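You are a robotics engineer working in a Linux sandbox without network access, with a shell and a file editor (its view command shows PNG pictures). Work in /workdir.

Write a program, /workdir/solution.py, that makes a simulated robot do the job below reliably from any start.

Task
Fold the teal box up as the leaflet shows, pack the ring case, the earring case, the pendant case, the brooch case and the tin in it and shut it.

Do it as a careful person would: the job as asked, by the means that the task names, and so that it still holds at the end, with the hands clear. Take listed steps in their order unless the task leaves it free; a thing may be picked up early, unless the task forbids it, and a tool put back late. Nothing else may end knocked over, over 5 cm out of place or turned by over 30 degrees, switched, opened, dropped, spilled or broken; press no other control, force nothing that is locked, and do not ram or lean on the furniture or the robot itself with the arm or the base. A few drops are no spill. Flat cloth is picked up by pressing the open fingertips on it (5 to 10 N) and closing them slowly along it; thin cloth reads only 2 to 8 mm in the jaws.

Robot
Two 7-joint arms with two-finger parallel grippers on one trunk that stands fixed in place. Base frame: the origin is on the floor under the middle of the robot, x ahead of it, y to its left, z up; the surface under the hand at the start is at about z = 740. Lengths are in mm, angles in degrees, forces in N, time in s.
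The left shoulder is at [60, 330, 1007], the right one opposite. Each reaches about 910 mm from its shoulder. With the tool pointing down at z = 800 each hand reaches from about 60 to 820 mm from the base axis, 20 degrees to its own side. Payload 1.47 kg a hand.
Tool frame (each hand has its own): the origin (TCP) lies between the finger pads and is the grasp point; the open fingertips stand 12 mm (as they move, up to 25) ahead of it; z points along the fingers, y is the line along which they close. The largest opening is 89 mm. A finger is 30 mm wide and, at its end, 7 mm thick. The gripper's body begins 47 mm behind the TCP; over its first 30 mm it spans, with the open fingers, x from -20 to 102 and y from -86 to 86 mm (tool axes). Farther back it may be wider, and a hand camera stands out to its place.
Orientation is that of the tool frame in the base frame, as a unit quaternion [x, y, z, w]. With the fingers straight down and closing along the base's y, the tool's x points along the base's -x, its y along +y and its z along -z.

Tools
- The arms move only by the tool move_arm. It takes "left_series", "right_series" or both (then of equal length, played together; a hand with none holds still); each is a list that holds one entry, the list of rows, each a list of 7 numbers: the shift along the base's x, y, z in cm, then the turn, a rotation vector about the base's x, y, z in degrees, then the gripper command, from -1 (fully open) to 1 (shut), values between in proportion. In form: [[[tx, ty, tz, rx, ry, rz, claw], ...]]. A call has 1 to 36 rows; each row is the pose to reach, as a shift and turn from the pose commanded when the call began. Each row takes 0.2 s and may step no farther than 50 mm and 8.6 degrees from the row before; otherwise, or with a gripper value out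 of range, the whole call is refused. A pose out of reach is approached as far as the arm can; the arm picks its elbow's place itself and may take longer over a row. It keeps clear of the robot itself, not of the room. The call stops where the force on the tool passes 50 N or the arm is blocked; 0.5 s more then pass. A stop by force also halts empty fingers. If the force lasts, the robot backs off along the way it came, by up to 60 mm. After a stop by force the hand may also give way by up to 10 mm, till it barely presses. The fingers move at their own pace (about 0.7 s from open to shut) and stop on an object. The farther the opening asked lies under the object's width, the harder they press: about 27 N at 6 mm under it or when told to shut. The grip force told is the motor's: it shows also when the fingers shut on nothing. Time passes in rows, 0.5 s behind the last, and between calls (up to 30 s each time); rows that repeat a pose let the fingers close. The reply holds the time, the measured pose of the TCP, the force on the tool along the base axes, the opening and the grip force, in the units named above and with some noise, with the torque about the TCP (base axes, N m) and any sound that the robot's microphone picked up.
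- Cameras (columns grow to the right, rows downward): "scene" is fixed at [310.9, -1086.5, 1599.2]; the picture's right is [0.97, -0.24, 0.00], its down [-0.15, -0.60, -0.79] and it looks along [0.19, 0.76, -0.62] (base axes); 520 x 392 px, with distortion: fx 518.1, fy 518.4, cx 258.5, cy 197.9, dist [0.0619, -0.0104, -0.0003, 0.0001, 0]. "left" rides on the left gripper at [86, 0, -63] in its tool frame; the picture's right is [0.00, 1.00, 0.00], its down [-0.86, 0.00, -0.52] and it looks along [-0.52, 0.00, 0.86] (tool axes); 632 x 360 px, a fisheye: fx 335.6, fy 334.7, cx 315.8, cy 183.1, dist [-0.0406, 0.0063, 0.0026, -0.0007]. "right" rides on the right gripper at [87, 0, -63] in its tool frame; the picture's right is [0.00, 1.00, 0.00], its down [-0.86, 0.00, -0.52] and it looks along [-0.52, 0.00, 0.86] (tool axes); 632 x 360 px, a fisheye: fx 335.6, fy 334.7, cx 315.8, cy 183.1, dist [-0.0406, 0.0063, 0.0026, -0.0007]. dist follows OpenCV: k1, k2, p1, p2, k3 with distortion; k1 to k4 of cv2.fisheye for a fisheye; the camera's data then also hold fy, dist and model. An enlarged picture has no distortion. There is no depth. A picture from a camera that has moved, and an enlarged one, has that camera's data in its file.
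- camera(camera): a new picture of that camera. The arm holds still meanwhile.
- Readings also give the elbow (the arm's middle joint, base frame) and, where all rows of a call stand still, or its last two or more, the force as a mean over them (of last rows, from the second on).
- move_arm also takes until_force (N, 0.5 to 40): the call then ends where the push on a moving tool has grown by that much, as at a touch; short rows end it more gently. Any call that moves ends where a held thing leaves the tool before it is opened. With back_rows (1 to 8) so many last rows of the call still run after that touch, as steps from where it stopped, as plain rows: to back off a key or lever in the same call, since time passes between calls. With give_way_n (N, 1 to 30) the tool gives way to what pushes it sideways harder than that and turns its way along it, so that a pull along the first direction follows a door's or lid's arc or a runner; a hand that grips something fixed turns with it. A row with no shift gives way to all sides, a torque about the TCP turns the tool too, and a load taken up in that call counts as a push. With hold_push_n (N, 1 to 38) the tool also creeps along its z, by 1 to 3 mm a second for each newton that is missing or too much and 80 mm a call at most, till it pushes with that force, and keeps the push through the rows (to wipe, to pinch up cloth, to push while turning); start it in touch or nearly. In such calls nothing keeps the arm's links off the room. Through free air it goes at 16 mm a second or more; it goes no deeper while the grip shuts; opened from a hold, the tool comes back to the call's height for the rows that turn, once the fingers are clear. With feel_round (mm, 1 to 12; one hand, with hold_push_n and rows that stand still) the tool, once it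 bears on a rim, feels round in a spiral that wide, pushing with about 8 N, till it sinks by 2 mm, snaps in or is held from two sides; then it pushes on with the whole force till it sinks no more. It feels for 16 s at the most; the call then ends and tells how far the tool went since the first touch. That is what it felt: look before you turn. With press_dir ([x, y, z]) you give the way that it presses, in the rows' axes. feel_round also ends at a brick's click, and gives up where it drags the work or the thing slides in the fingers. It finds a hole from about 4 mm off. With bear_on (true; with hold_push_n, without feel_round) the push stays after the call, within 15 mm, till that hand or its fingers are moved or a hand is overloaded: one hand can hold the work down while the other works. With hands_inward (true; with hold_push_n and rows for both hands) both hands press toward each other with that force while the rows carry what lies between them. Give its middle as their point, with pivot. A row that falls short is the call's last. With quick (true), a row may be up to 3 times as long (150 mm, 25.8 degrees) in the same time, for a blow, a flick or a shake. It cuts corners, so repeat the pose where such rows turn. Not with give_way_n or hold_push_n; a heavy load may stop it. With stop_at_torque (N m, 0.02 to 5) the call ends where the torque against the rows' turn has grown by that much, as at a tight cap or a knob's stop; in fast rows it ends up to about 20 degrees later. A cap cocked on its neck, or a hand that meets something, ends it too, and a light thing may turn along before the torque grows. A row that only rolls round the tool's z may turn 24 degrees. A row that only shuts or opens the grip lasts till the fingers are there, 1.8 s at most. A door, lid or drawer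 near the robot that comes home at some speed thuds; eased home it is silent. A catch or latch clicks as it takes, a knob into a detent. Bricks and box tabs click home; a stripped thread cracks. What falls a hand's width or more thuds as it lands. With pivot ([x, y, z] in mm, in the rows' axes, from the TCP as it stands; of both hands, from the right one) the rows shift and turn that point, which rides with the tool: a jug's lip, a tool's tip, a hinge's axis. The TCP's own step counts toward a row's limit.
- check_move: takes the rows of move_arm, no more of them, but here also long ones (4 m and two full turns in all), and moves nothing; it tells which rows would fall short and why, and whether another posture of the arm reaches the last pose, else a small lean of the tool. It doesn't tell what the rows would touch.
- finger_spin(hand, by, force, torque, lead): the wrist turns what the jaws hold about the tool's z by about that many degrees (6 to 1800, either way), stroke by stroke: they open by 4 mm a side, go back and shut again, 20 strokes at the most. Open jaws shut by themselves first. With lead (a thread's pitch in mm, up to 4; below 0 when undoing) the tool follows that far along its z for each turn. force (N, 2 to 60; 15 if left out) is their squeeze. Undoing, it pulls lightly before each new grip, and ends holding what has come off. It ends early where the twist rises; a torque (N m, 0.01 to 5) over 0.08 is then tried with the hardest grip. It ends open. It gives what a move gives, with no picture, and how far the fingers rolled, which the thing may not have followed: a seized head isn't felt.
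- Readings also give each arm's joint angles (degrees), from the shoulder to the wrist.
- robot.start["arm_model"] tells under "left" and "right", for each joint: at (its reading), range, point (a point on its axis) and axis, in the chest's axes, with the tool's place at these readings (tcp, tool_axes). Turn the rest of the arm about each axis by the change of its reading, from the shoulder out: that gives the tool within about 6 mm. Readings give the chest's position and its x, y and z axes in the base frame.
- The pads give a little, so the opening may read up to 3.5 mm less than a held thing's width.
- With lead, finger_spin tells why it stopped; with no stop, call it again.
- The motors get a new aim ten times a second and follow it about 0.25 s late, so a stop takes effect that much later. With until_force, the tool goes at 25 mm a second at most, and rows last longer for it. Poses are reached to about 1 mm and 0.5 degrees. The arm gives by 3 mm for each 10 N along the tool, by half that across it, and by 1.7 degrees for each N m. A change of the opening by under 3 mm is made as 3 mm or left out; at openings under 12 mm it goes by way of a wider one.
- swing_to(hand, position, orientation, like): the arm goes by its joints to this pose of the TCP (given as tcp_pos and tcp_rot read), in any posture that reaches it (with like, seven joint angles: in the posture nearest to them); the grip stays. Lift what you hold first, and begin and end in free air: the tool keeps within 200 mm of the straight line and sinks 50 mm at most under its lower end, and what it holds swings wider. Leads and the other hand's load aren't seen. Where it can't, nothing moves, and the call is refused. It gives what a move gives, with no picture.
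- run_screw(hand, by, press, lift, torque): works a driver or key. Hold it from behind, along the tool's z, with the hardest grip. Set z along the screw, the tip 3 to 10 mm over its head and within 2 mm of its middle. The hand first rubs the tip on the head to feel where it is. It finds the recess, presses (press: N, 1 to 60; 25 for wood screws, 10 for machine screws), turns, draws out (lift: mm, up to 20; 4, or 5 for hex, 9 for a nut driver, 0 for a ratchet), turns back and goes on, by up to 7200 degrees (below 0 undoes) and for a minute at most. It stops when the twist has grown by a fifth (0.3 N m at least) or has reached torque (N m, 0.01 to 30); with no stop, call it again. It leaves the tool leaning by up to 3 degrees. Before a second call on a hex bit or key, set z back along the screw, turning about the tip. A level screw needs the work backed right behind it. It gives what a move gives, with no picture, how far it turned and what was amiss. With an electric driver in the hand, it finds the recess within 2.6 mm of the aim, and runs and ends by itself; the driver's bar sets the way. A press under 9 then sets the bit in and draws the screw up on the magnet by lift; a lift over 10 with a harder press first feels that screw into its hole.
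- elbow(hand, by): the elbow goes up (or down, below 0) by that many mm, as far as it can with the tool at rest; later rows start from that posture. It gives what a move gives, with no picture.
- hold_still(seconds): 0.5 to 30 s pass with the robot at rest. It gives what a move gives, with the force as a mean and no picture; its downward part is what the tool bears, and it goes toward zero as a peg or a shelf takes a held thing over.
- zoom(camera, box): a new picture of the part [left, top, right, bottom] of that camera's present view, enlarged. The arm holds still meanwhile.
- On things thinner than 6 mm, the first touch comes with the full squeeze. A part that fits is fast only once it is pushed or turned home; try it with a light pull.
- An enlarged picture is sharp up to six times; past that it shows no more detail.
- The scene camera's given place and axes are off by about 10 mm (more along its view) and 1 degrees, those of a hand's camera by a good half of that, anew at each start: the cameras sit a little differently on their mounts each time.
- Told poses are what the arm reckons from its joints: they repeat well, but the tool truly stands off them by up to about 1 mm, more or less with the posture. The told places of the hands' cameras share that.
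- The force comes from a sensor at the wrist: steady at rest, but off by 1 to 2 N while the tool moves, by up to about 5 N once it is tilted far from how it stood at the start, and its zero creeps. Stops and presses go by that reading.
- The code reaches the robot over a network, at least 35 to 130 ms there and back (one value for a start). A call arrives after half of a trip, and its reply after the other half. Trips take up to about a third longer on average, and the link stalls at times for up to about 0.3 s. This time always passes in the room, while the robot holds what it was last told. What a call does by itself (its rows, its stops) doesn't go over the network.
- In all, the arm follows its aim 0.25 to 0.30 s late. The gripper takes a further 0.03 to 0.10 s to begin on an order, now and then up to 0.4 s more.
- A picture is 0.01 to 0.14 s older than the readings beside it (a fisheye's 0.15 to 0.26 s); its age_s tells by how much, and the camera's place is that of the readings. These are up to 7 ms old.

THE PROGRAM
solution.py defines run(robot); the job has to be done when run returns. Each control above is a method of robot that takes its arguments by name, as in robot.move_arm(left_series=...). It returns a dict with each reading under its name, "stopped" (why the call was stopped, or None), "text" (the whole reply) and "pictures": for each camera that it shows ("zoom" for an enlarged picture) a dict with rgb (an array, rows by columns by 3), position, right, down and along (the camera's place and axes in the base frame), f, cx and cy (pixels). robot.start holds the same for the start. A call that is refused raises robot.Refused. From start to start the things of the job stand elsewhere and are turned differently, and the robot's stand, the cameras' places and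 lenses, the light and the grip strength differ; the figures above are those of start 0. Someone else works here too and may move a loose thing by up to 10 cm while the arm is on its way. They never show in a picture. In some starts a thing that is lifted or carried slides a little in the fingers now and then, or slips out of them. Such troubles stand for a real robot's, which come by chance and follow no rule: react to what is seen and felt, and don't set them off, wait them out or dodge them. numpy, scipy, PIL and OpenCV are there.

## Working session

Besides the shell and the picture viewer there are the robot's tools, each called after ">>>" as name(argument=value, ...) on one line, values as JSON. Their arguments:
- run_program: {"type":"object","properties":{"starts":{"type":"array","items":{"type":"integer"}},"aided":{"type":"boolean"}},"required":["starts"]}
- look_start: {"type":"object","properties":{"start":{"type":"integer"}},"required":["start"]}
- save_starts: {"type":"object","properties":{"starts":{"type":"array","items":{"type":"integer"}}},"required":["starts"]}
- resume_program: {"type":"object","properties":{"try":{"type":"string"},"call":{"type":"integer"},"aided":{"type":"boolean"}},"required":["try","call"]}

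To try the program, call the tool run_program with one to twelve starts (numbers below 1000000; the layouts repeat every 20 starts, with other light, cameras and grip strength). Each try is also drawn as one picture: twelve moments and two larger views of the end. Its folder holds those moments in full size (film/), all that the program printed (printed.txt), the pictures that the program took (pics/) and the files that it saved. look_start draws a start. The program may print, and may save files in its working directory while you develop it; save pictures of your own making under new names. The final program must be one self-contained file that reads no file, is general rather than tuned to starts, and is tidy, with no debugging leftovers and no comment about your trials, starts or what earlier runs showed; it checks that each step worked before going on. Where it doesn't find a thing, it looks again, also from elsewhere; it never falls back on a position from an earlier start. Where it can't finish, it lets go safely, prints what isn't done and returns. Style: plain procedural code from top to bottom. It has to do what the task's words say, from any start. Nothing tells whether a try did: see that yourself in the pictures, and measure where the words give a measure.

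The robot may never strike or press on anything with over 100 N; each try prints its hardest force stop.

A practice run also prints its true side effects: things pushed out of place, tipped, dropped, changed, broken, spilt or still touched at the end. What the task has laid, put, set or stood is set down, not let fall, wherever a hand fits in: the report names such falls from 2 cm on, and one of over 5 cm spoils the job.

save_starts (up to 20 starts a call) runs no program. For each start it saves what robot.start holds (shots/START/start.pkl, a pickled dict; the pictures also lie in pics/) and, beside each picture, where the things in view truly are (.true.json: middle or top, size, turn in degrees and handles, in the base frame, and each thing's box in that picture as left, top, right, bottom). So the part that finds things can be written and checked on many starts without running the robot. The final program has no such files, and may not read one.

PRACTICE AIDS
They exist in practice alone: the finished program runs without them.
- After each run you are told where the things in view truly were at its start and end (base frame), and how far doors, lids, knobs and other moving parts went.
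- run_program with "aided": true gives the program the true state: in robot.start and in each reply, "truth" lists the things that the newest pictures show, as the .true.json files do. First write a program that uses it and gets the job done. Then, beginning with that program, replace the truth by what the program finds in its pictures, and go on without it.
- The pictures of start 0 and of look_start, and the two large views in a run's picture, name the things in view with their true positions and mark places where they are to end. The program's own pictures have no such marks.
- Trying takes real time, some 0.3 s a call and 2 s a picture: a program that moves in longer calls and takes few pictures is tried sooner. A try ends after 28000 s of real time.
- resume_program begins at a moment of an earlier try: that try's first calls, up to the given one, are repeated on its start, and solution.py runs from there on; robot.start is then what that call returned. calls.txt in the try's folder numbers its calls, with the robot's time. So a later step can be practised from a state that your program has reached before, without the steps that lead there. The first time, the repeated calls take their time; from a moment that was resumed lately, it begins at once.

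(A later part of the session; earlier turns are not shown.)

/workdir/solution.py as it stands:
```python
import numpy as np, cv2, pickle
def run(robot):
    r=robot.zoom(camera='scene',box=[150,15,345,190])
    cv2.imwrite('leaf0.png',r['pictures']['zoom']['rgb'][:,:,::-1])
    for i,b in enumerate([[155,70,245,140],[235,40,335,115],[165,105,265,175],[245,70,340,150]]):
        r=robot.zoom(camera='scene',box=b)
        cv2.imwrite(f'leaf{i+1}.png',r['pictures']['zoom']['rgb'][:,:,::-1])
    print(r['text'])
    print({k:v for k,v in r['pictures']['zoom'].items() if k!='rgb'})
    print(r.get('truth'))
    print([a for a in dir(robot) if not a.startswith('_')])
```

>>> run_program(starts=[7], aided=true)

```text
start 7: the program ran to its end; ended at 1 s after 5 calls; force stops 0; side effects: none; picture: runs/002_start7/film.png
truly, at the start (base frame, mm): teal box middle [437.0, 48.0, 741.0], turned -167.0 degrees; ring case middle [443.0, 479.0, 756.0], turned -6.0 degrees; teal box inside top [437.0, 46.0, 743.0], turned -167.0 degrees; earring case middle [617.0, 229.0, 753.0], turned -26.0 degrees; pendant case middle [685.0, 365.0, 753.0], turned 107.0 degrees; brooch case middle [419.0, -348.0, 754.0], turned 108.0 degrees; tin middle [552.0, -414.0, 752.0], turned 148.0 degrees; teal box back wall middle [462.0, -60.0, 741.0], turned to -0.0 degrees (shut 90.0, open 0.0); teal box lid middle [486.0, -163.0, 741.0], turned to 0.0 degrees (shut 90.0, open 0.0); teal box left lid wing middle [603.0, -139.0, 741.0], turned to 0.0 degrees (shut 90.0, open 0.0); teal box left back ear middle [588.0, -27.0, 741.0], turned to 0.0 degrees (shut 90.0, open 0.0); teal box right lid wing middle [370.0, -193.0, 741.0], turned to 0.0 degrees (shut 90.0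, open 0.0); teal box inner wall middle [397.0, 219.0, 741.0], turned to -0.0 degrees (shut 90.0, open 0.0); teal box left front ear middle [540.0, 182.0, 741.0], turned to -0.0 degrees (shut 90.0, open 0.0); teal box wall top middle [404.0, 188.0, 741.0], turned to -0.0 degrees (shut 90.0, open 0.0); teal box right back ear middle [334.0, -86.0, 741.0], turned to 0.0 degrees (shut 90.0, open 0.0)
truly, at the end (base frame, mm): teal box middle [437.0, 48.0, 741.0], turned -167.0 degrees; ring case middle [443.0, 479.0, 756.0], turned -6.0 degrees; teal box inside top [437.0, 46.0, 743.0], turned -167.0 degrees; earring case middle [617.0, 229.0, 753.0], turned -26.0 degrees; pendant case middle [685.0, 365.0, 753.0], turned 107.0 degrees; brooch case middle [419.0, -348.0, 754.0], turned 108.0 degrees; tin middle [552.0, -414.0, 752.0], turned 148.0 degrees; teal box back wall middle [462.0, -60.0, 741.0], turned to -0.0 degrees (shut 90.0, open 0.0); teal box lid middle [486.0, -163.0, 741.0], turned to 0.0 degrees (shut 90.0, open 0.0); teal box left lid wing middle [603.0, -139.0, 741.0], turned to 0.0 degrees (shut 90.0, open 0.0); teal box left back ear middle [588.0, -27.0, 741.0], turned to 0.0 degrees (shut 90.0, open 0.0); teal box right lid wing middle [370.0, -193.0, 741.0], turned to 0.0 degrees (shut 90.0, open 0.0); teal box inner wall middle [397.0, 219.0, 741.0], turned to -0.0 degrees (shut 90.0, open 0.0); teal box left front ear middle [540.0, 182.0, 741.0], turned to -0.0 degrees (shut 90.0, open 0.0); teal box wall top middle [404.0, 188.0, 741.0], turned to -0.0 degrees (shut 90.0, open 0.0); teal box right back ear middle [334.0, -86.0, 741.0], turned to 0.0 degrees (shut 90.0, open 0.0)
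truly, parts that move: teal box back wall turns from 90 (shut) to 0 (open) degrees: -0 at the start, -0 to -0 on the way, -0 at the end; teal box lid turns from 90 (shut) to 0 (open) degrees: 0 at the start, 0 to 0 on the way, 0 at the end; teal box left lid wing turns from 90 (shut) to 0 (open) degrees: 0 at the start, 0 to 0 on the way, 0 at the end; teal box left back ear turns from 90 (shut) to 0 (open) degrees: 0 at the start, 0 to 0 on the way, 0 at the end; teal box right lid wing turns from 90 (shut) to 0 (open) degrees: 0 at the start, 0 to 0 on the way, 0 at the end; teal box inner wall turns from 90 (shut) to 0 (open) degrees: -0 at the start, -0 to -0 on the way, -0 at the end; teal box left front ear turns from 90 (shut) to 0 (open) degrees: -0 at the start, -0 to -0 on the way, -0 at the end; teal box wall top turns from 90 (shut) to 0 (open) degrees: -0 at the start, -0 to -0 on the way, -0 at the end
3.0], 'size': [176.0, 126.0], 'yaw': -167.0}, {'name': 'earring case', 'centre': [617.0, 229.0, 753.0], 'size': [55.0, 42.0, 26.0], 'yaw': -26.0, 'tilt': 0, 'foot_top_z': [740.0, 766.0]}, {'name': 'pendant case', 'centre': [685.0, 365.0, 753.0], 'size': [70.0, 46.0, 26.0], 'yaw': 107.0, 'tilt': 0, 'foot_top_z': [740.0, 766.0]}, {'name': 'brooch case', 'centre': [419.0, -348.0, 754.0], 'size': [50.0, 50.0, 28.0], 'yaw': 108.0, 'tilt': 0, 'foot_top_z': [740.0, 768.0]}, {'name': 'tin', 'centre': [552.0, -414.0, 752.0], 'size': [47.0, 47.0, 24.0], 'yaw': 148.0, 'tilt': 0, 'foot_top_z': [740.0, 764.0]}, {'name': 'teal box back wall', 'centre': [462.0, -60.0, 741.0], 'moves': 'turns', 'axis': [-0.97, -0.23, 0.0], 'pivot': [455.0, -31.0, 741.0], 'now': -0.0, 'shut_open': [90.0, 0.0]}, {'name': 'teal box lid', 'centre': [486.0, -163.0, 741.0], 'moves': 'turns', 'axis':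 [-0.97, -0.23, 0.0], 'pivot': [468.0, -88.0, 741.0], 'now': 0.0, 'shut_open': [90.0, 0.0]}, {'name': 'teal box left lid wing', 'centre': [603.0, -139.0, 741.0], 'handles': [[625.0, -148.0, 741.0]], 'moves': 'turns', 'axis': [0.23, -0.97, 0.0], 'pivot': [580.0, -141.0, 741.0], 'now': 0.0, 'shut_open': [90.0, 0.0]}, {'name': 'teal box left back ear', 'centre': [588.0, -27.0, 741.0], 'handles': [[582.0, -52.0, 741.0]], 'moves': 'turns', 'axis': [-0.97, -0.23, 0.0], 'pivot': [582.0, 2.0, 741.0], 'now': 0.0, 'shut_open': [90.0, 0.0]}, {'name': 'teal box right lid wing', 'centre': [370.0, -193.0, 741.0], 'handles': [[354.0, -211.0, 741.0]], 'moves': 'turns', 'axis': [-0.23, 0.97, 0.0], 'pivot': [391.0, -185.0, 741.0], 'now': 0.0, 'shut_open': [90.0, 0.0]}, {'name': 'teal box inner wall', 'centre': [397.0, 219.0, 741.0], 'handles': [[393.0, 239.0, 741.0]], 'moves': 'turns', 'axis': [0.97, 0.23, 0.0], 'pivot': [404.0, 191.0, 741.0], 'now': -0.0, 'shut_open': [90.0, 0.0]}, {'name': 'teal box left front ear', 'centre': [540.0, 182.0, 741.0], 'handles': [[523.0, 202.0, 741.0]], 'moves': 'turns', 'axis': [0.97, 0.23, 0.0], 'pivot': [547.0, 154.0, 741.0], 'now': -0.0, 'shut_open': [90.0, 0.0]}, {'name': 'teal box wall top', 'centre': [404.0, 188.0, 741.0], 'moves': 'turns', 'axis': [0.97, 0.23, 0.0], 'pivot': [405.0, 184.0, 741.0], 'now': -0.0, 'shut_open': [90.0, 0.0]}, {'name': 'teal box right back ear', 'centre': [334.0, -86.0, 741.0], 'handles': [[343.0, -107.0, 741.0]], 'moves': 'turns', 'axis': [-0.97, -0.23, 0.0], 'pivot': [327.0, -58.0, 741.0], 'now': 0.0, 'shut_open': [90.0, 0.0]}]
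['Refused', 'start']
```

>>> save_starts(starts=[10,11,12,13,14,15,16,17,18,19])

```text
shots/10: start.pkl, pics/000_scene.true.json, pics/000_right.true.json, pics/000_left.true.json
shots/11: start.pkl, pics/000_scene.true.json, pics/000_right.true.json, pics/000_left.true.json
shots/12: start.pkl, pics/000_scene.true.json, pics/000_right.true.json, pics/000_left.true.json
shots/13: start.pkl, pics/000_scene.true.json, pics/000_right.true.json, pics/000_left.true.json
shots/14: start.pkl, pics/000_scene.true.json, pics/000_right.true.json, pics/000_left.true.json
shots/15: start.pkl, pics/000_scene.true.json, pics/000_right.true.json, pics/000_left.true.json
shots/16: start.pkl, pics/000_scene.true.json, pics/000_right.true.json, pics/000_left.true.json
shots/17: start.pkl, pics/000_scene.true.json, pics/000_right.true.json, pics/000_left.true.json
shots/18: start.pkl, pics/000_scene.true.json, pics/000_right.true.json, pics/000_left.true.json
shots/19: start.pkl, pics/000_scene.true.json, pics/000_right.true.json, pics/000_left.true.json
```

```bash
cd /workdir; ls -R runs | head -50; cd runs/002_start7; head -c 1500 printed.txt; cat calls.txt; python3 -c "
import cv2,numpy as np,glob
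for f in sorted(glob.glob('**/leaf*.png',recursive=True)): print(f,cv2.imread(f).shape)"
```

```text
runs:
002_start7

runs/002_start7:
calls.txt
film
film.png
leaf0.png
leaf1.png
leaf2.png
leaf3.png
leaf4.png
pics
printed.txt
solution.py

runs/002_start7/film:
00_0s.png
01_0s.png
02_0s.png
03_0s.png
04_0s.png
05_0s.png
06_1s.png
07_1s.png
08_1s.png
09_1s.png
10_1s.png
11_1s.png

runs/002_start7/pics:
000_left.json
000_left.png
000_right.json
000_right.png
000_scene.json
000_scene.png
001_zoom.json
001_zoom.png
002_zoom.json
002_zoom.png
003_zoom.json
003_zoom.png
004_zoom.json
004_zoom.png
005_zoom.json
005_zoom.png
4.93 times; it has an f, cx and cy of its own
{'position': array([ 204. ,  202.4, 1819.1]), 'right': array([-0.4046, -0.9145,  0.    ]), 'down': array([-0.8564,  0.3789, -0.3507]), 'along': array([ 0.3207, -0.1419, -0.9365]), 'f': 2158.6, 'cx': 92.8, 'cy': 627.0, 'age_s': 0.129}
[{'name': 'teal box', 'centre': [437.0, 48.0, 741.0], 'size': [203.0, 163.0, 3.0], 'yaw': -167.0, 'tilt': 0, 'foot_top_z': [740.0, 743.0]}, {'name': 'ring case', 'centre': [443.0, 479.0, 756.0], 'size': [46.0, 46.0, 32.0], 'yaw': -6.0, 'tilt': 0, 'foot_top_z': [740.0, 772.0]}, {'name': 'teal box inside', 'top': [437.0, 46.0, 743.0], 'size': [176.0, 126.0], 'yaw': -167.0}, {'name': 'earring case', 'centre': [617.0, 229.0, 753.0], 'size': [55.0, 42.0, 26.0], 'yaw': -26.0, 'tilt': 0, 'foot_top_z': [740.0, 766.0]}, {'name': 'pendant case', 'centre': [685.0, 365.0, 753.0], 'size': [70.0, 46.0, 26.0], 'yaw': 107.0, 'tilt': 0, 'foot_top_z': [740.0, 766.0]}, {'name': 'brooch case', 'centre': [419.0, -348.0, 754.0], 'size': [50.0, 50.0, 28.0], 'yaw': 108.0, 'tilt': 0, 'foot_top_z': [740.0, 768.0]}, {'name': 'tin', 'centre': [552.0, -414.0, 752.0], 'size': [47.0, 47.0, 24.0], 'yaw': 148.0, 'tilt':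 0, 'foot_top_z': [740.0, 764.0]}, {'name': 'teal box back wall', 'centre': [462.0, -60.0, 741.0], 'moves': 'turns', 'axis': [-0.97, -0.23, 0.0], 'pivot': [455.0, -31.0, 741.0], 'now': -0.0, 'shut_open': [90.0, 0.0]}, {'name': 'teal box lid', 'centre': [486.0, -163.0, 741.0], 'moves': 'turns', 'axis': [-0.97, -0.23, 0.1 0.1 s zoom
2 0.2 s zoom
3 0.3 s zoom
4 0.4 s zoom
5 0.5 s zoom
leaf0.png (392, 520, 3)
leaf1.png (392, 520, 3)
leaf2.png (392, 520, 3)
leaf3.png (392, 520, 3)
leaf4.png (392, 520, 3)
```

```bash
cd /workdir; python3 -c "
import cv2,numpy as np
ims=[cv2.resize(cv2.imread(f'runs/002_start7/leaf{i}.png'),None,fx=1.7,fy=1.7,interpolation=cv2.INTER_CUBIC) for i in range(1,5)]
cv2.imwrite('v/leaf.png',np.vstack([np.hstack(ims[:2]),np.hstack(ims[2:])]))"
```

```text
(no output)
```

View /workdir/v/leaf.png

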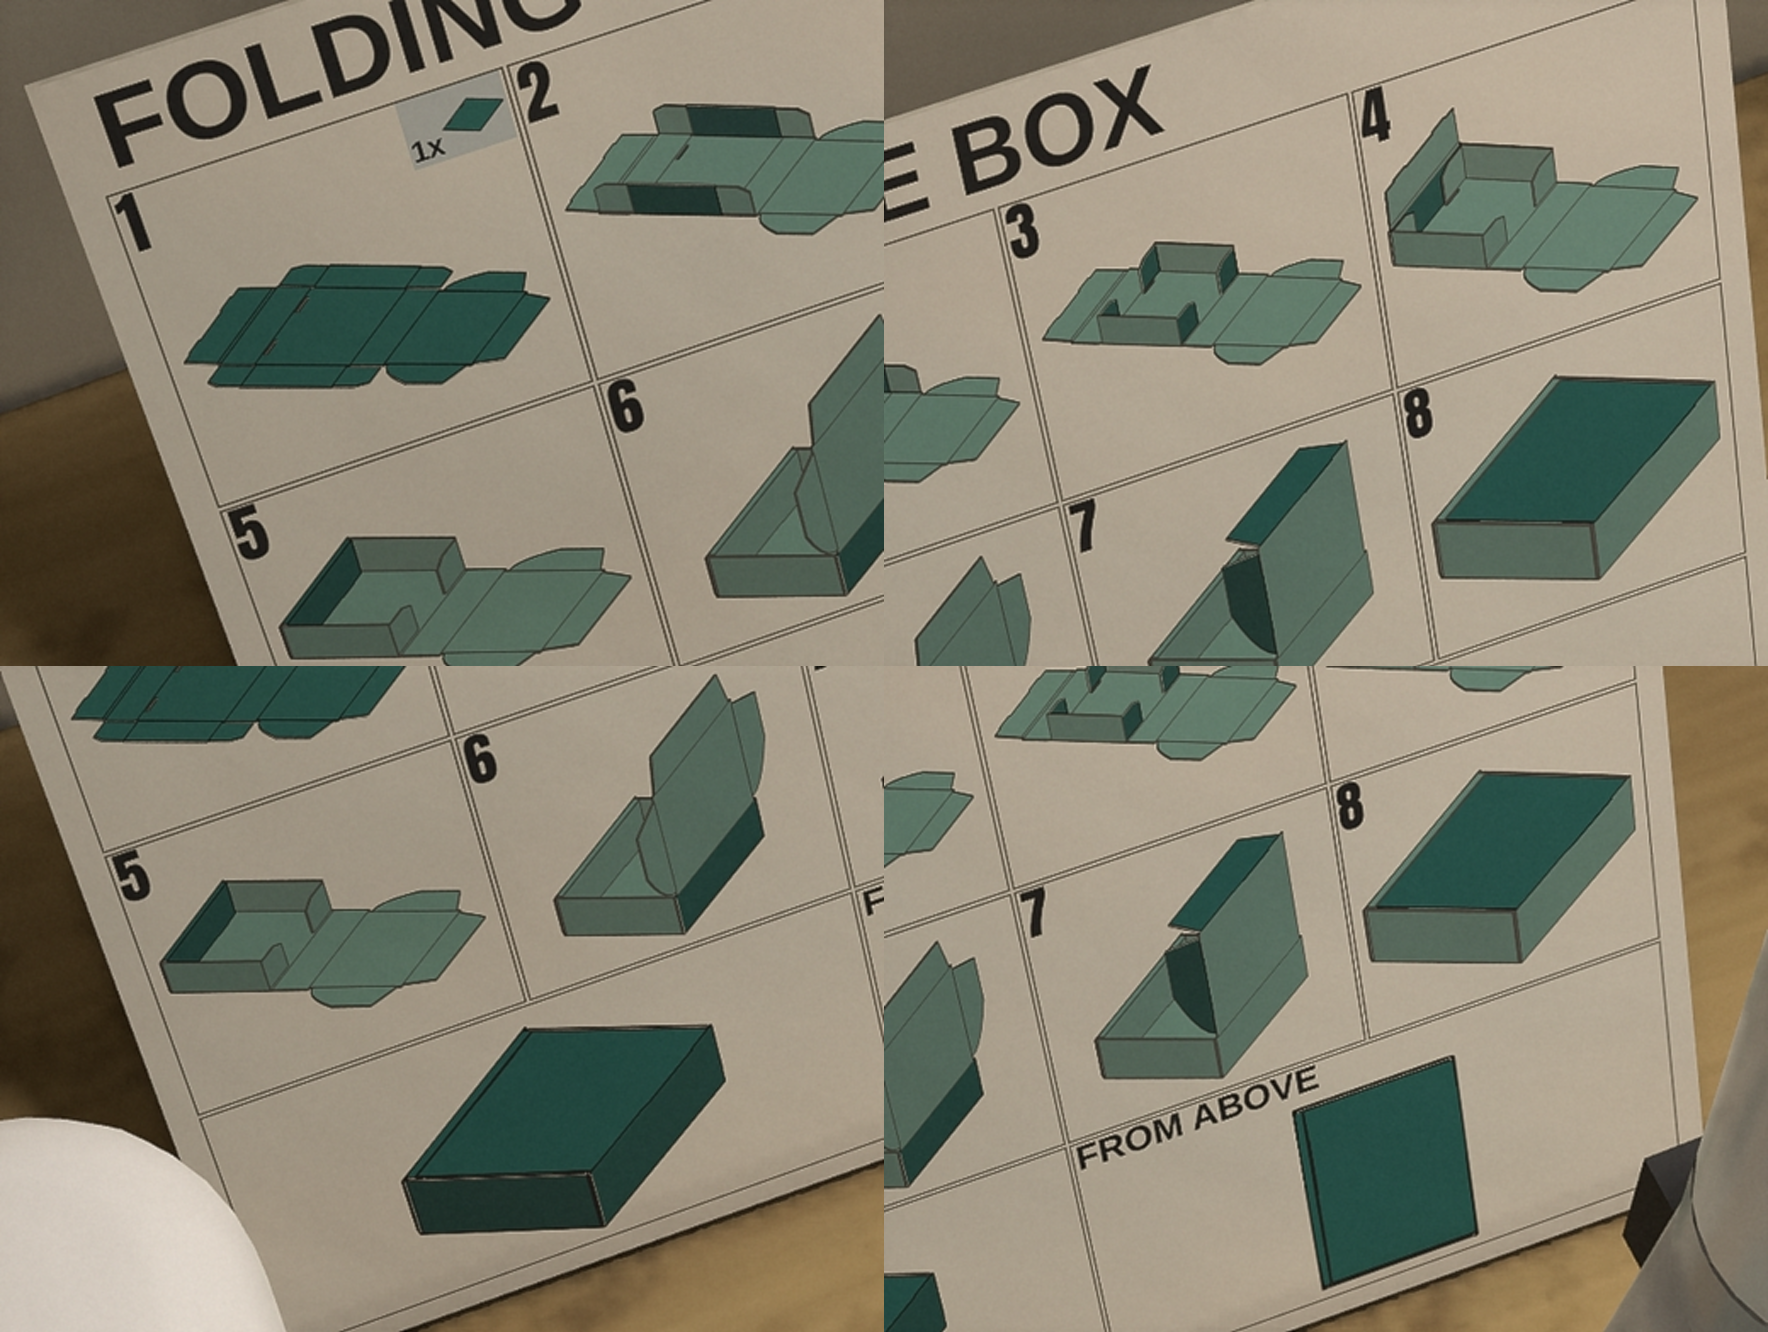

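```bash
cd /workdir
python3 - <<E
import json,numpy as np,pickle
P={}
for s in range(20):
    T={}
    for c in ['scene','right','left']:
        for t in json.load(open(f'/workdir/shots/{s}/pics/000_{c}.true.json'))['things']: T[t['name']]=t
    b=T['teal box'];d=pickle.load(open(f'shots/{s}/start.pkl','rb'))
    a=np.radians(b['yaw']-180);R=np.array([[np.cos(a),np.sin(a)],[-np.sin(a),np.cos(a)]])
    L=lambda p:(R@(np.array(p[:2])-b['centre'][:2]))
    print(s,b['centre'],(b['yaw'])%360-180,b['size'],' '.join(f"{n[:4]}{np.round(L(T[n]['centre'])).astype(int)}" for n in ['ring case','earring case','pendant case','brooch case','tin'] if n in T), 'leaf' in T, T.get('leaflet',{}).get('centre'),T.get('leaflet',{}).get('yaw'), np.round(d['pictures']['scene']['position']),d['chest position'])
    for n,t in T.items():
        if 'moves' in t:
            P.setdefault(n,[]).append(np.r_[L(t['centre']),L(t['pivot']),L(t['handles'][0]) if 'handles' in t else [0,0],R@t['axis'][:2]])
for n,v in P.items(): print(n,len(v),np.round(np.mean(v,0),1),np.round(np.std(v,0).max(),1))
E
```

```text
0 [536.0, 15.0, 741.0] -3.0 [203.0, 163.0, 3.0] ring[-56 302] earr[198 292] pend[-59 393] broo[  61 -461] tin[ 147 -350] False None None [  311. -1086.  1599.] [0.2, -0.1, 1007.0]
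1 [453.0, 142.0, 741.0] -36.0 [203.0, 163.0, 3.0] ring[-92 300] earr[-200  194] pend[-302  298] broo[ 237 -223] tin[ 152 -408] False [767.0, 0.0, 873.0] -105.0 [ 240.  233. 1877.] [0.0, -0.1, 1007.1]
2 [588.0, -73.0, 741.0] -23.0 [203.0, 163.0, 3.0] ring[-196  284] earr[-295  356] pend[-44 391] broo[ 143 -401] tin[ 219 -300] False None None [ 127. -764. 1374.] [0.1, -0.0, 1006.9]
3 [400.0, 26.0, 741.0] -15.0 [203.0, 163.0, 3.0] ring[-27 270] earr[-166  187] pend[-72 420] broo[  64 -420] tin[ 281 -180] False None None [  -84. -1199.  1934.] [-0.1, -0.1, 1007.2]
4 [460.0, -3.0, 741.0] -3.0 [203.0, 163.0, 3.0] ring[165 238] earr[-103  265] pend[ 65 337] broo[-121 -432] tin[ 142 -391] False [756.0, -72.0, 873.0] -86.0 [ 198. -791. 1332.] [-0.0, -0.0, 1007.0]
5 [530.0, -30.0, 741.0] -16.0 [203.0, 163.0, 3.0] ring[-55 374] earr[-135  260] pend[188 181] broo[ 242 -408] tin[  83 -425] False None None [ 383. -863. 1397.] [-0.0, 0.1, 1007.2]
6 [469.0, 32.0, 741.0] 10.0 [203.0, 163.0, 3.0] ring[ -6 298] earr[249 207] pend[ 82 382] broo[ 111 -396] tin[ 133 -307] False None None [ 314. -703. 1684.] [-0.2, -0.1, 1007.0]
7 [437.0, 48.0, 741.0] 13.0 [203.0, 163.0, 3.0] ring[103 419] earr[216 136] pend[313 253] broo[-107 -382] tin[   8 -476] False None None [ 204.  202. 1819.] [0.2, 0.2, 1007.2]
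8 [459.0, 77.0, 741.0] -31.0 [203.0, 163.0, 3.0] ring[-57 255] earr[-252  206] pend[102 316] broo[ 217 -377] tin[ 311 -320] False None None [ 150. -991. 1673.] [-0.1, 0.1, 1007.0]
9 [440.0, 136.0, 741.0] 3.0 [203.0, 163.0, 3.0] ring[-81 376] earr[-168  233] pend[157 273] broo[ -85 -439] tin[  39 -460] False None None [ 266.  371. 1775.] [-0.1, -0.1, 1006.9]
10 [528.0, 46.0, 741.0] -22.0 [203.0, 163.0, 3.0] ring[-153  189] earr[-99 239] pend[ 50 289] broo[ 222 -391] tin[  81 -454] False None None [  51. -985. 1627.] [0.1, -0.1, 1007.0]
11 [443.0, 121.0, 741.0] 8.0 [203.0, 163.0, 3.0] ring[154 276] earr[ 30 327] pend[208  99] broo[  60 -443] tin[-165 -329] False None None [ -320. -1187.  1718.] [-0.0, 0.1, 1006.9]
12 [579.0, -55.0, 741.0] -174.0 [203.0, 163.0, 3.0] ring[  -1 -429] earr[-175 -547] pend[ 108 -426] broo[162 167] tin[ 73 281] False None None [ 137. -971. 1592.] [0.3, 0.1, 1007.1]
13 [612.0, 1.0, 741.0] -22.0 [203.0, 163.0, 3.0] ring[-117  411] earr[-75 272] pend[-194  186] broo[ 255 -203] tin[  27 -415] False None None [ 134. -255. 2087.] [-0.1, -0.1, 1007.1]
14 [625.0, 97.0, 741.0] -9.0 [203.0, 163.0, 3.0] ring[ 62 314] earr[-160  342] pend[148 317] broo[  77 -401] tin[ 168 -385] False None None [ 265. -824. 1712.] [0.1, -0.1, 1007.1]
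15 [590.0, -18.0, 741.0] -13.0 [203.0, 163.0, 3.0] ring[-187  251] earr[-55 338] pend[160 263] broo[ 123 -380] tin[ 258 -440] False None None [ 371. -695. 1593.] [0.0, -0.3, 1007.2]
16 [372.0, 113.0, 741.0] 14.0 [203.0, 163.0, 3.0] ring[255 223] earr[181 290] pend[348 197] broo[-124 -440] tin[  -6 -398] False None None [  97. -884. 1669.] [-0.0, 0.2, 1007.0]
17 [562.0, -4.0, 741.0] -171.0 [203.0, 163.0, 3.0] ring[-155 -394] earr[  66 -442] pend[-291 -290] broo[180 254] tin[ 61 420] False None None [ 144. -653. 1453.] [-0.1, 0.1, 1007.0]
18 [563.0, -13.0, 741.0] -21.0 [203.0, 163.0, 3.0] ring[-137  315] earr[104 307] pend[-19 437] broo[ 399 -198] tin[ 259 -251] False None None [  -8. -857. 1224.] [-0.0, 0.1, 1006.7]
19 [476.0, 45.0, 741.0] -13.0 [203.0, 163.0, 3.0] ring[ 64 388] earr[-114  282] pend[160 264] broo[ 105 -404] tin[ 244 -284] False None None [ 229.  -21. 1778.] [0.0, -0.0, 1007.0]
teal box inner wall 11 [ 0.000e+00  1.751e+02 -0.000e+00  1.465e+02  1.000e-01  1.958e+02
  1.000e+00  0.000e+00] 1.1
teal box wall top 12 [-2.000e-01  1.431e+02  1.000e-01  1.398e+02  0.000e+00  0.000e+00
  1.000e+00  0.000e+00] 0.8
teal box right front ear 11 [-130.4  107.6 -131.2   78.2 -126.2  130.1    1.    -0. ] 0.8
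teal box front wall 7 [ -0.  110.9  -0.2  81.6   0.    0.    1.    0. ] 0.6
teal box right lid wing 14 [-119.3 -219.8  -96.8 -216.4 -138.9 -233.9   -0.     1. ] 1.4
teal box right back ear 11 [-130.5 -107.8 -131.3  -78.4 -126.1 -130.3   -1.    -0. ] 0.7
teal box lid 18 [ 1.000e-01 -2.164e+02  1.000e-01 -1.396e+02  0.000e+00  0.000e+00
 -1.000e+00 -0.000e+00] 1.1
teal box back wall 17 [-0.000e+00 -1.108e+02  1.000e-01 -8.160e+01  0.000e+00  0.000e+00
 -1.000e+00 -0.000e+00] 0.7
teal box left front ear 6 [130.3 107.8 131.   78.7 119.1 130.6   1.    0. ] 0.7
teal box left back ear 13 [ 130.6 -107.4  131.4  -78.1  119.3 -130.    -1.    -0. ] 0.8
teal box left side 6 [130.6   0.2 101.5   0.2   0.    0.    0.   -1. ] 0.6
teal box left lid wing 14 [ 119.6 -219.7   97.2 -216.4  139.2 -233.8    0.    -1. ] 1.1
teal box lid flap 15 [-1.000e-01 -3.173e+02 -0.000e+00 -2.927e+02 -1.000e-01 -3.346e+02
 -1.000e+00  0.000e+00] 1.8
teal box right side 7 [-1.310e+02 -1.000e-01 -1.018e+02 -2.000e-01  0.000e+00  0.000e+00
  0.000e+00  1.000e+00] 0.9
```

```bash
cd /workdir; python3 -c "
import pickle,cv2,numpy as np
for c in ['scene']:
    ims=[]
    for s in range(10,20):
        d=pickle.load(open(f'shots/{s}/start.pkl','rb'))
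        ims.append(d['pictures'][c]['rgb'][:,:,::-1])
    ims+= [ims[0]*0]*2
    cv2.imwrite(f'v/all_{c}.png',np.vstack([np.hstack(ims[i*4:i*4+4]) for i in range(3)]))
for s in range(20):
    d=pickle.load(open(f'shots/{s}/start.pkl','rb'))
    print(s,d['left_tcp_pos'],d['right_tcp_pos'],d['left_tcp_rot'],d['left_joint angles'],d['right_joint angles'])
"

```

```text
0 [474.9, 245.6, 988.5] [433.4, -160.5, 1039.7] [-0.001, 1.0, 0.0, 0.001] [89.3, -29.8, -66.6, 122.3, -28.6, 72.7, -144.8] [83.0, -22.1, -49.7, 118.3, -17.2, 77.2, -140.6]
1 [187.6, 594.2, 973.2] [462.7, 2.7, 990.3] [0.001, 1.0, 0.0, -0.001] [-62.8, -35.9, -1.3, 147.6, -0.8, 68.3, 116.5] [28.6, 9.5, 11.9, 101.7, -2.1, 69.0, -138.9]
2 [421.2, 191.8, 1065.0] [406.3, -221.9, 1042.3] [0.001, 1.0, 0.0, 0.0] [38.5, -18.7, -14.8, 119.1, -4.8, 79.0, -154.7] [78.0, -36.3, -46.0, 125.4, -25.6, 82.6, -138.2]
3 [406.4, 221.7, 1081.3] [495.0, -97.3, 1044.6] [0.0, 1.0, 0.0, 0.0] [60.7, -28.0, -33.2, 119.7, -15.0, 84.6, -147.9] [15.8, 2.7, 12.7, 101.0, -0.6, 76.2, -151.4]
4 [366.6, 138.8, 1078.7] [553.4, -298.9, 1007.0] [-0.001, 1.0, -0.001, 0.001] [61.3, -25.3, -23.0, 120.8, -9.7, 82.6, -138.4] [108.4, -33.5, -87.2, 104.4, -34.2, 79.5, -151.1]
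5 [450.5, 106.2, 985.2] [400.0, -232.7, 1049.4] [-0.001, 1.0, -0.001, 0.0] [27.0, -4.4, 2.8, 118.8, 0.3, 65.5, -150.3] [76.4, -38.5, -44.6, 125.7, -26.1, 84.4, -138.5]
6 [420.2, 194.6, 1036.5] [480.3, -629.8, 1002.8] [0.0, 1.0, 0.0, 0.0] [38.7, -19.1, -15.5, 124.0, -5.2, 74.5, -154.6] [-32.4, 7.8, -3.3, 101.6, 0.4, 70.6, 144.2]
7 [473.8, 223.4, 1005.2] [483.3, -100.1, 973.8] [0.0, 1.0, 0.0, 0.0] [38.1, -10.2, -22.1, 120.7, -4.1, 68.8, -162.2] [15.0, 2.2, 13.7, 113.3, -0.6, 64.6, -150.9]
8 [399.1, 234.0, 1040.7] [444.9, -128.5, 1003.0] [0.001, 1.0, 0.0, 0.0] [36.4, -26.0, -16.8, 128.5, -7.5, 76.6, -157.0] [46.9, -8.4, -18.2, 119.6, -2.8, 68.4, -150.0]
9 [482.0, 448.6, 1075.0] [462.6, -5.4, 1077.1] [-0.001, 1.0, 0.0, 0.0] [-52.8, -9.7, 33.8, 107.8, 5.5, 80.3, 159.7] [26.1, 8.0, 14.0, 89.5, -1.9, 82.8, -139.7]
10 [403.2, 227.2, 1081.5] [445.1, -126.5, 980.2] [0.0, 1.0, 0.0, 0.0] [52.0, -26.9, -27.2, 120.5, -12.0, 83.9, -151.4] [41.3, -7.1, -12.9, 122.3, -1.8, 64.6, -150.7]
11 [485.1, 418.5, 999.8] [449.2, -112.7, 1040.9] [-0.001, 1.0, 0.0, -0.001] [-45.3, -9.2, 31.5, 119.9, 5.2, 68.2, 164.0] [34.9, -6.5, -5.4, 111.9, -0.7, 74.5, -150.2]
12 [473.8, 242.1, 993.0] [451.6, -100.0, 1028.7] [0.0, 1.0, 0.0, 0.0] [36.4, -10.7, -22.9, 123.1, -4.5, 66.8, -164.3] [30.4, -4.6, 0.0, 111.9, 0.0, 72.8, -149.5]
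13 [463.5, 235.7, 1011.7] [431.7, -167.8, 1028.7] [0.001, 1.0, 0.001, 0.0] [77.5, -23.3, -55.6, 121.5, -20.0, 73.3, -149.9] [82.6, -23.8, -50.0, 120.9, -18.6, 75.7, -140.1]
14 [429.3, 317.9, 1027.6] [440.0, -144.2, 1009.1] [0.0, 1.0, 0.001, 0.0] [69.6, -39.7, -51.5, 126.1, -30.3, 82.4, -150.0] [83.3, -17.4, -51.3, 120.6, -14.3, 71.1, -141.9]
15 [368.8, 132.2, 1075.8] [429.7, -173.1, 1044.7] [0.0, 1.0, 0.0, -0.001] [61.2, -23.9, -22.7, 120.3, -9.0, 82.1, -138.5] [84.4, -26.2, -50.4, 119.0, -20.3, 79.1, -138.8]
16 [363.3, 286.7, 1081.5] [449.6, -109.9, 1053.1] [-0.001, 1.0, 0.0, -0.001] [53.5, -41.0, -30.4, 127.3, -19.3, 89.6, -150.2] [36.4, -6.3, -6.5, 109.7, -0.7, 76.5, -149.9]
17 [432.2, 236.2, 1002.7] [374.4, -114.0, 1077.4] [0.0, 1.0, -0.001, 0.0] [33.3, -18.7, -17.1, 129.1, -5.7, 68.9, -160.8] [47.8, -19.3, -11.0, 117.8, -3.6, 81.1, -142.1]
18 [426.3, 180.4, 1069.7] [453.2, -664.0, 991.6] [0.0, 1.0, 0.0, 0.0] [38.9, -16.8, -14.3, 116.7, -4.1, 79.6, -154.0] [-37.1, 8.0, -3.5, 103.2, 0.5, 68.8, 139.3]
19 [444.0, 299.5, 1016.6] [508.4, -179.1, 974.2] [0.0, 1.0, 0.0, 0.0] [26.3, -19.0, -19.1, 126.8, -6.4, 71.3, -169.8] [-64.9, 24.9, 93.6, 114.0, -26.6, 69.7, -141.1]
```

View /workdir/v/all_scene.png

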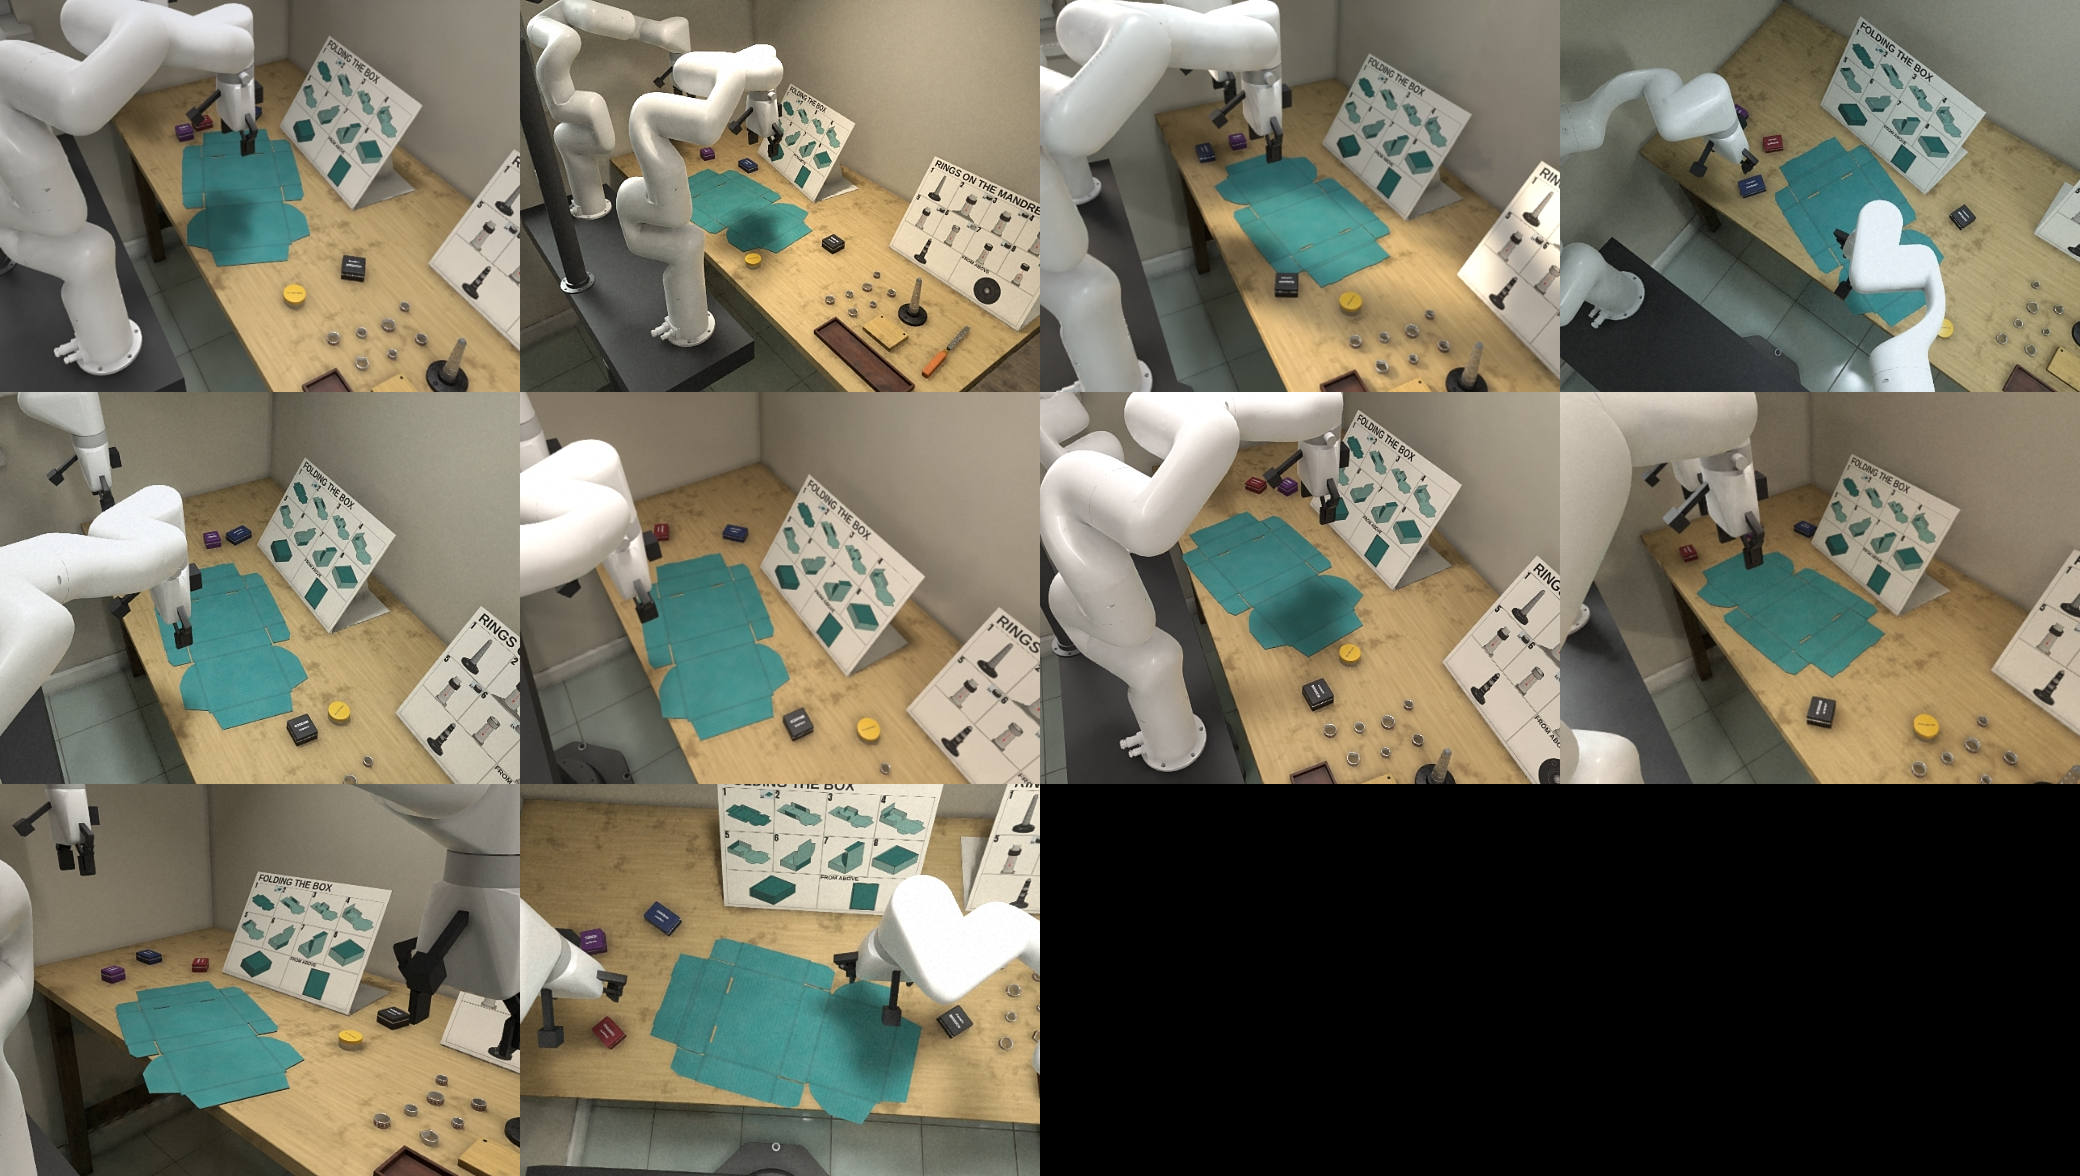

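```bash
cd /workdir; mkdir -p dev; cat > dev/lib0.py <<'E'
import numpy as np, cv2, pickle
from scipy.spatial.transform import Rotation as Rot
S={}
H=('left','right')
def init(robot):
    S['robot']=robot; S['r']=robot.start; S['log']=[]
    S['cmd']={h:meas(h) for h in H}
    S['claw']={h:(-1.0 if robot.start[h+'_finger_gap']>85 else 1.0) for h in H}
def meas(h):
    r=S['r']; return np.array(r[h+'_tcp_pos'],float),Rot.from_quat(r[h+'_tcp_rot']).as_matrix()
def unit(v):
    v=np.array(v,float); return v/np.linalg.norm(v)
def rot(axis,deg): return Rot.from_rotvec(unit(axis)*np.radians(deg)).as_matrix()
def frame(z,x):
    z=unit(z); x=np.array(x,float); x=unit(x-z*(x@z)); return np.column_stack([x,np.cross(z,x),z])
DOWN=frame([0,0,-1],[-1,0,0])
def report(tag=''):
    r=S['r']
    print(f"[{tag}] t={r['time']} stop={r['stopped']}",*[f"| {h[0]} p={r[h+'_tcp_pos']} F={r[h+'_contact_force']} gap={r[h+'_finger_gap']}" for h in H])
def move(left=None,right=None,step=40,turn=7,tag=None,**kw):
    """lists of (pos,R,claw[,nrows]) waypoints, same length"""
    W={h:w for h,w in (('left',left),('right',right)) if w is not None}
    W={h:([w] if isinstance(w,tuple) else w) for h,w in W.items()}
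    n=len(next(iter(W.values())))
    rows={h:[] for h in W}; cur={h:(*S['cmd'][h],S['claw'][h]) for h in W}
    for i in range(n):
        k=1; tgt={}
        for h in W:
            w=W[h][i]; p0,R0,c0=cur[h]
            p=p0 if w[0] is None else np.array(w[0],float); R=R0 if w[1] is None else w[1]; c=c0 if w[2] is None else w[2]
            tgt[h]=(p,R,c)
            k=max(k,int(np.ceil(np.linalg.norm(p-p0)/step-1e-6)),int(np.ceil(np.degrees(Rot.from_matrix(R@R0.T).magnitude())/turn-1e-6)),w[3] if len(w)>3 else 1)
        for h in W:
            p0,R0,c0=cur[h]; p,R,c=tgt[h]; rv=Rot.from_matrix(R@R0.T).as_rotvec()
            for j in range(1,k+1): rows[h].append((p0+(p-p0)*j/k,Rot.from_rotvec(rv*j/k).as_matrix()@R0,c))
            cur[h]=tgt[h]
    N=len(next(iter(rows.values())))
    for a in range(0,N,36):
        args={}
        for h in W:
            p0,R0=S['cmd'][h]
            args[h+'_series']=[[[*map(float,(p-p0)/10),*map(float,np.degrees(Rot.from_matrix(R@R0.T).as_rotvec())),float(c)] for p,R,c in rows[h][a:a+36]]]
        r=S['r']=S['robot'].move_arm(**args,**kw)
        for h in W:
            p,R,c=rows[h][a:a+36][-1]; S['claw'][h]=c
            S['cmd'][h]=meas(h) if (r['stopped'] or kw.get('hold_push_n') or kw.get('give_way_n')) else (p,R)
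        if r['stopped']: break
    if tag is not None: report(tag)
    return r
def shot(cam,name=None,box=None):
    r=S['robot'].camera(camera=cam) if box is None else S['robot'].zoom(camera=cam,box=[int(b) for b in box])
    p=r['pictures'][cam if box is None else 'zoom']
    if name:
        cv2.imwrite(name+'.png',p['rgb'][:,:,::-1]); pickle.dump((p,{k:v for k,v in S['r'].items() if k!='pictures'},r.get('truth')),open(name+'.pkl','wb'))
    S['truth']=r.get('truth')
    return p
def project(p,X):
    X=np.atleast_2d(X)-p['position']; x,y,z=X@p['right'],X@p['down'],X@p['along']
    if p.get('model')=='fisheye':
        r=np.hypot(x,y)+1e-9; t=np.arctan2(r,z); k=p['dist']; d=t*(1+k[0]*t**2+k[1]*t**4+k[2]*t**6+k[3]*t**8)
        u,v=x/r*d,y/r*d
    else:
        u,v=x/z,y/z
        if 'dist' in p:
            k=p['dist']; r2=u*u+v*v; f=1+k[0]*r2+k[1]*r2**2+k[4]*r2**3
            u,v=u*f+2*k[2]*u*v+k[3]*(r2+2*u*u),v*f+k[2]*(r2+2*v*v)+2*k[3]*u*v
    return np.column_stack([p['cx']+p['f']*u,p['cy']+p.get('fy',p['f'])*v])
def zoom_at(cam,p,X,half,name=None):
    u,v=project(p,X)[0]; h,w=p['rgb'].shape[:2]; hy=half*h/w
    u=np.clip(u,half,w-half); v=np.clip(v,hy,h-hy)
    return shot(cam,name,[u-half,v-hy,u+half,v+hy])
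def look_pose(campos,target,xhint):
    """tool pose that puts the hand camera at campos looking at target; tool x leans toward xhint"""
    A=frame(np.array(target,float)-campos,xhint)
    R=A@frame([-0.517,0,0.856],[1,0,0]).T
    return np.array(campos,float)-R@[86,0,-63],R
def truth():
    return {t['name']:t for t in (S.get('truth') or S['r'].get('truth') or [])}
E
cat > dev/e1.py <<'E'
def run(robot):
    init(robot)
    print(robot.start['text'])
    move(left=([450,350,1000],DOWN,-1),right=([450,-300,1040],DOWN,-1),tag='a')
    print(S['r']['text'], S['r']['pictures'].keys())
    for i,(x,y) in enumerate([(470,100),(600,100),(470,-60),(600,-60),(460,-230),(590,-230),(530,-50)]):
        h='left' if y>0 else 'right'
        z=940 if i<6 else 1120
        if i==2: move(left=([450,400,1000],DOWN,-1))
        p,R=look_pose(np.array([x-30,y,z]),[x,y,740],[-1,0,0])
        move(**{h:(p,R,-1)},tag=f'v{i}')
        shot(h,f'top{i}')
    # gripper views
    L=np.array([450,130,950.])
    move(left=(L,DOWN,-1),right=([450,-250,1000],DOWN,-1))
    p,R=look_pose(np.array([450,-120,1020.]),L+[0,0,70],[0,0,1])
    print(robot.check_move(right_series=[[[*((p-S['cmd']['right'][0])/10),*np.degrees(Rot.from_matrix(R@DOWN.T).as_rotvec()),-1]]])['text'])
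    move(right=(p,R,-1),tag='side')
    for nm,Rz in (('a',0),('b',-90)):
        for c in (-1,0,1):
            move(left=[(L,rot([0,0,1],Rz)@DOWN,c),(None,None,c,6)],tag=f'{nm}{c}')
            pic=shot('right',f'g{nm}{c}')
            zoom_at('right',pic,L+[0,0,30],130,f'z{nm}{c}')
E
cat dev/lib0.py dev/e1.py > solution.py
```

```text
(no output)
```

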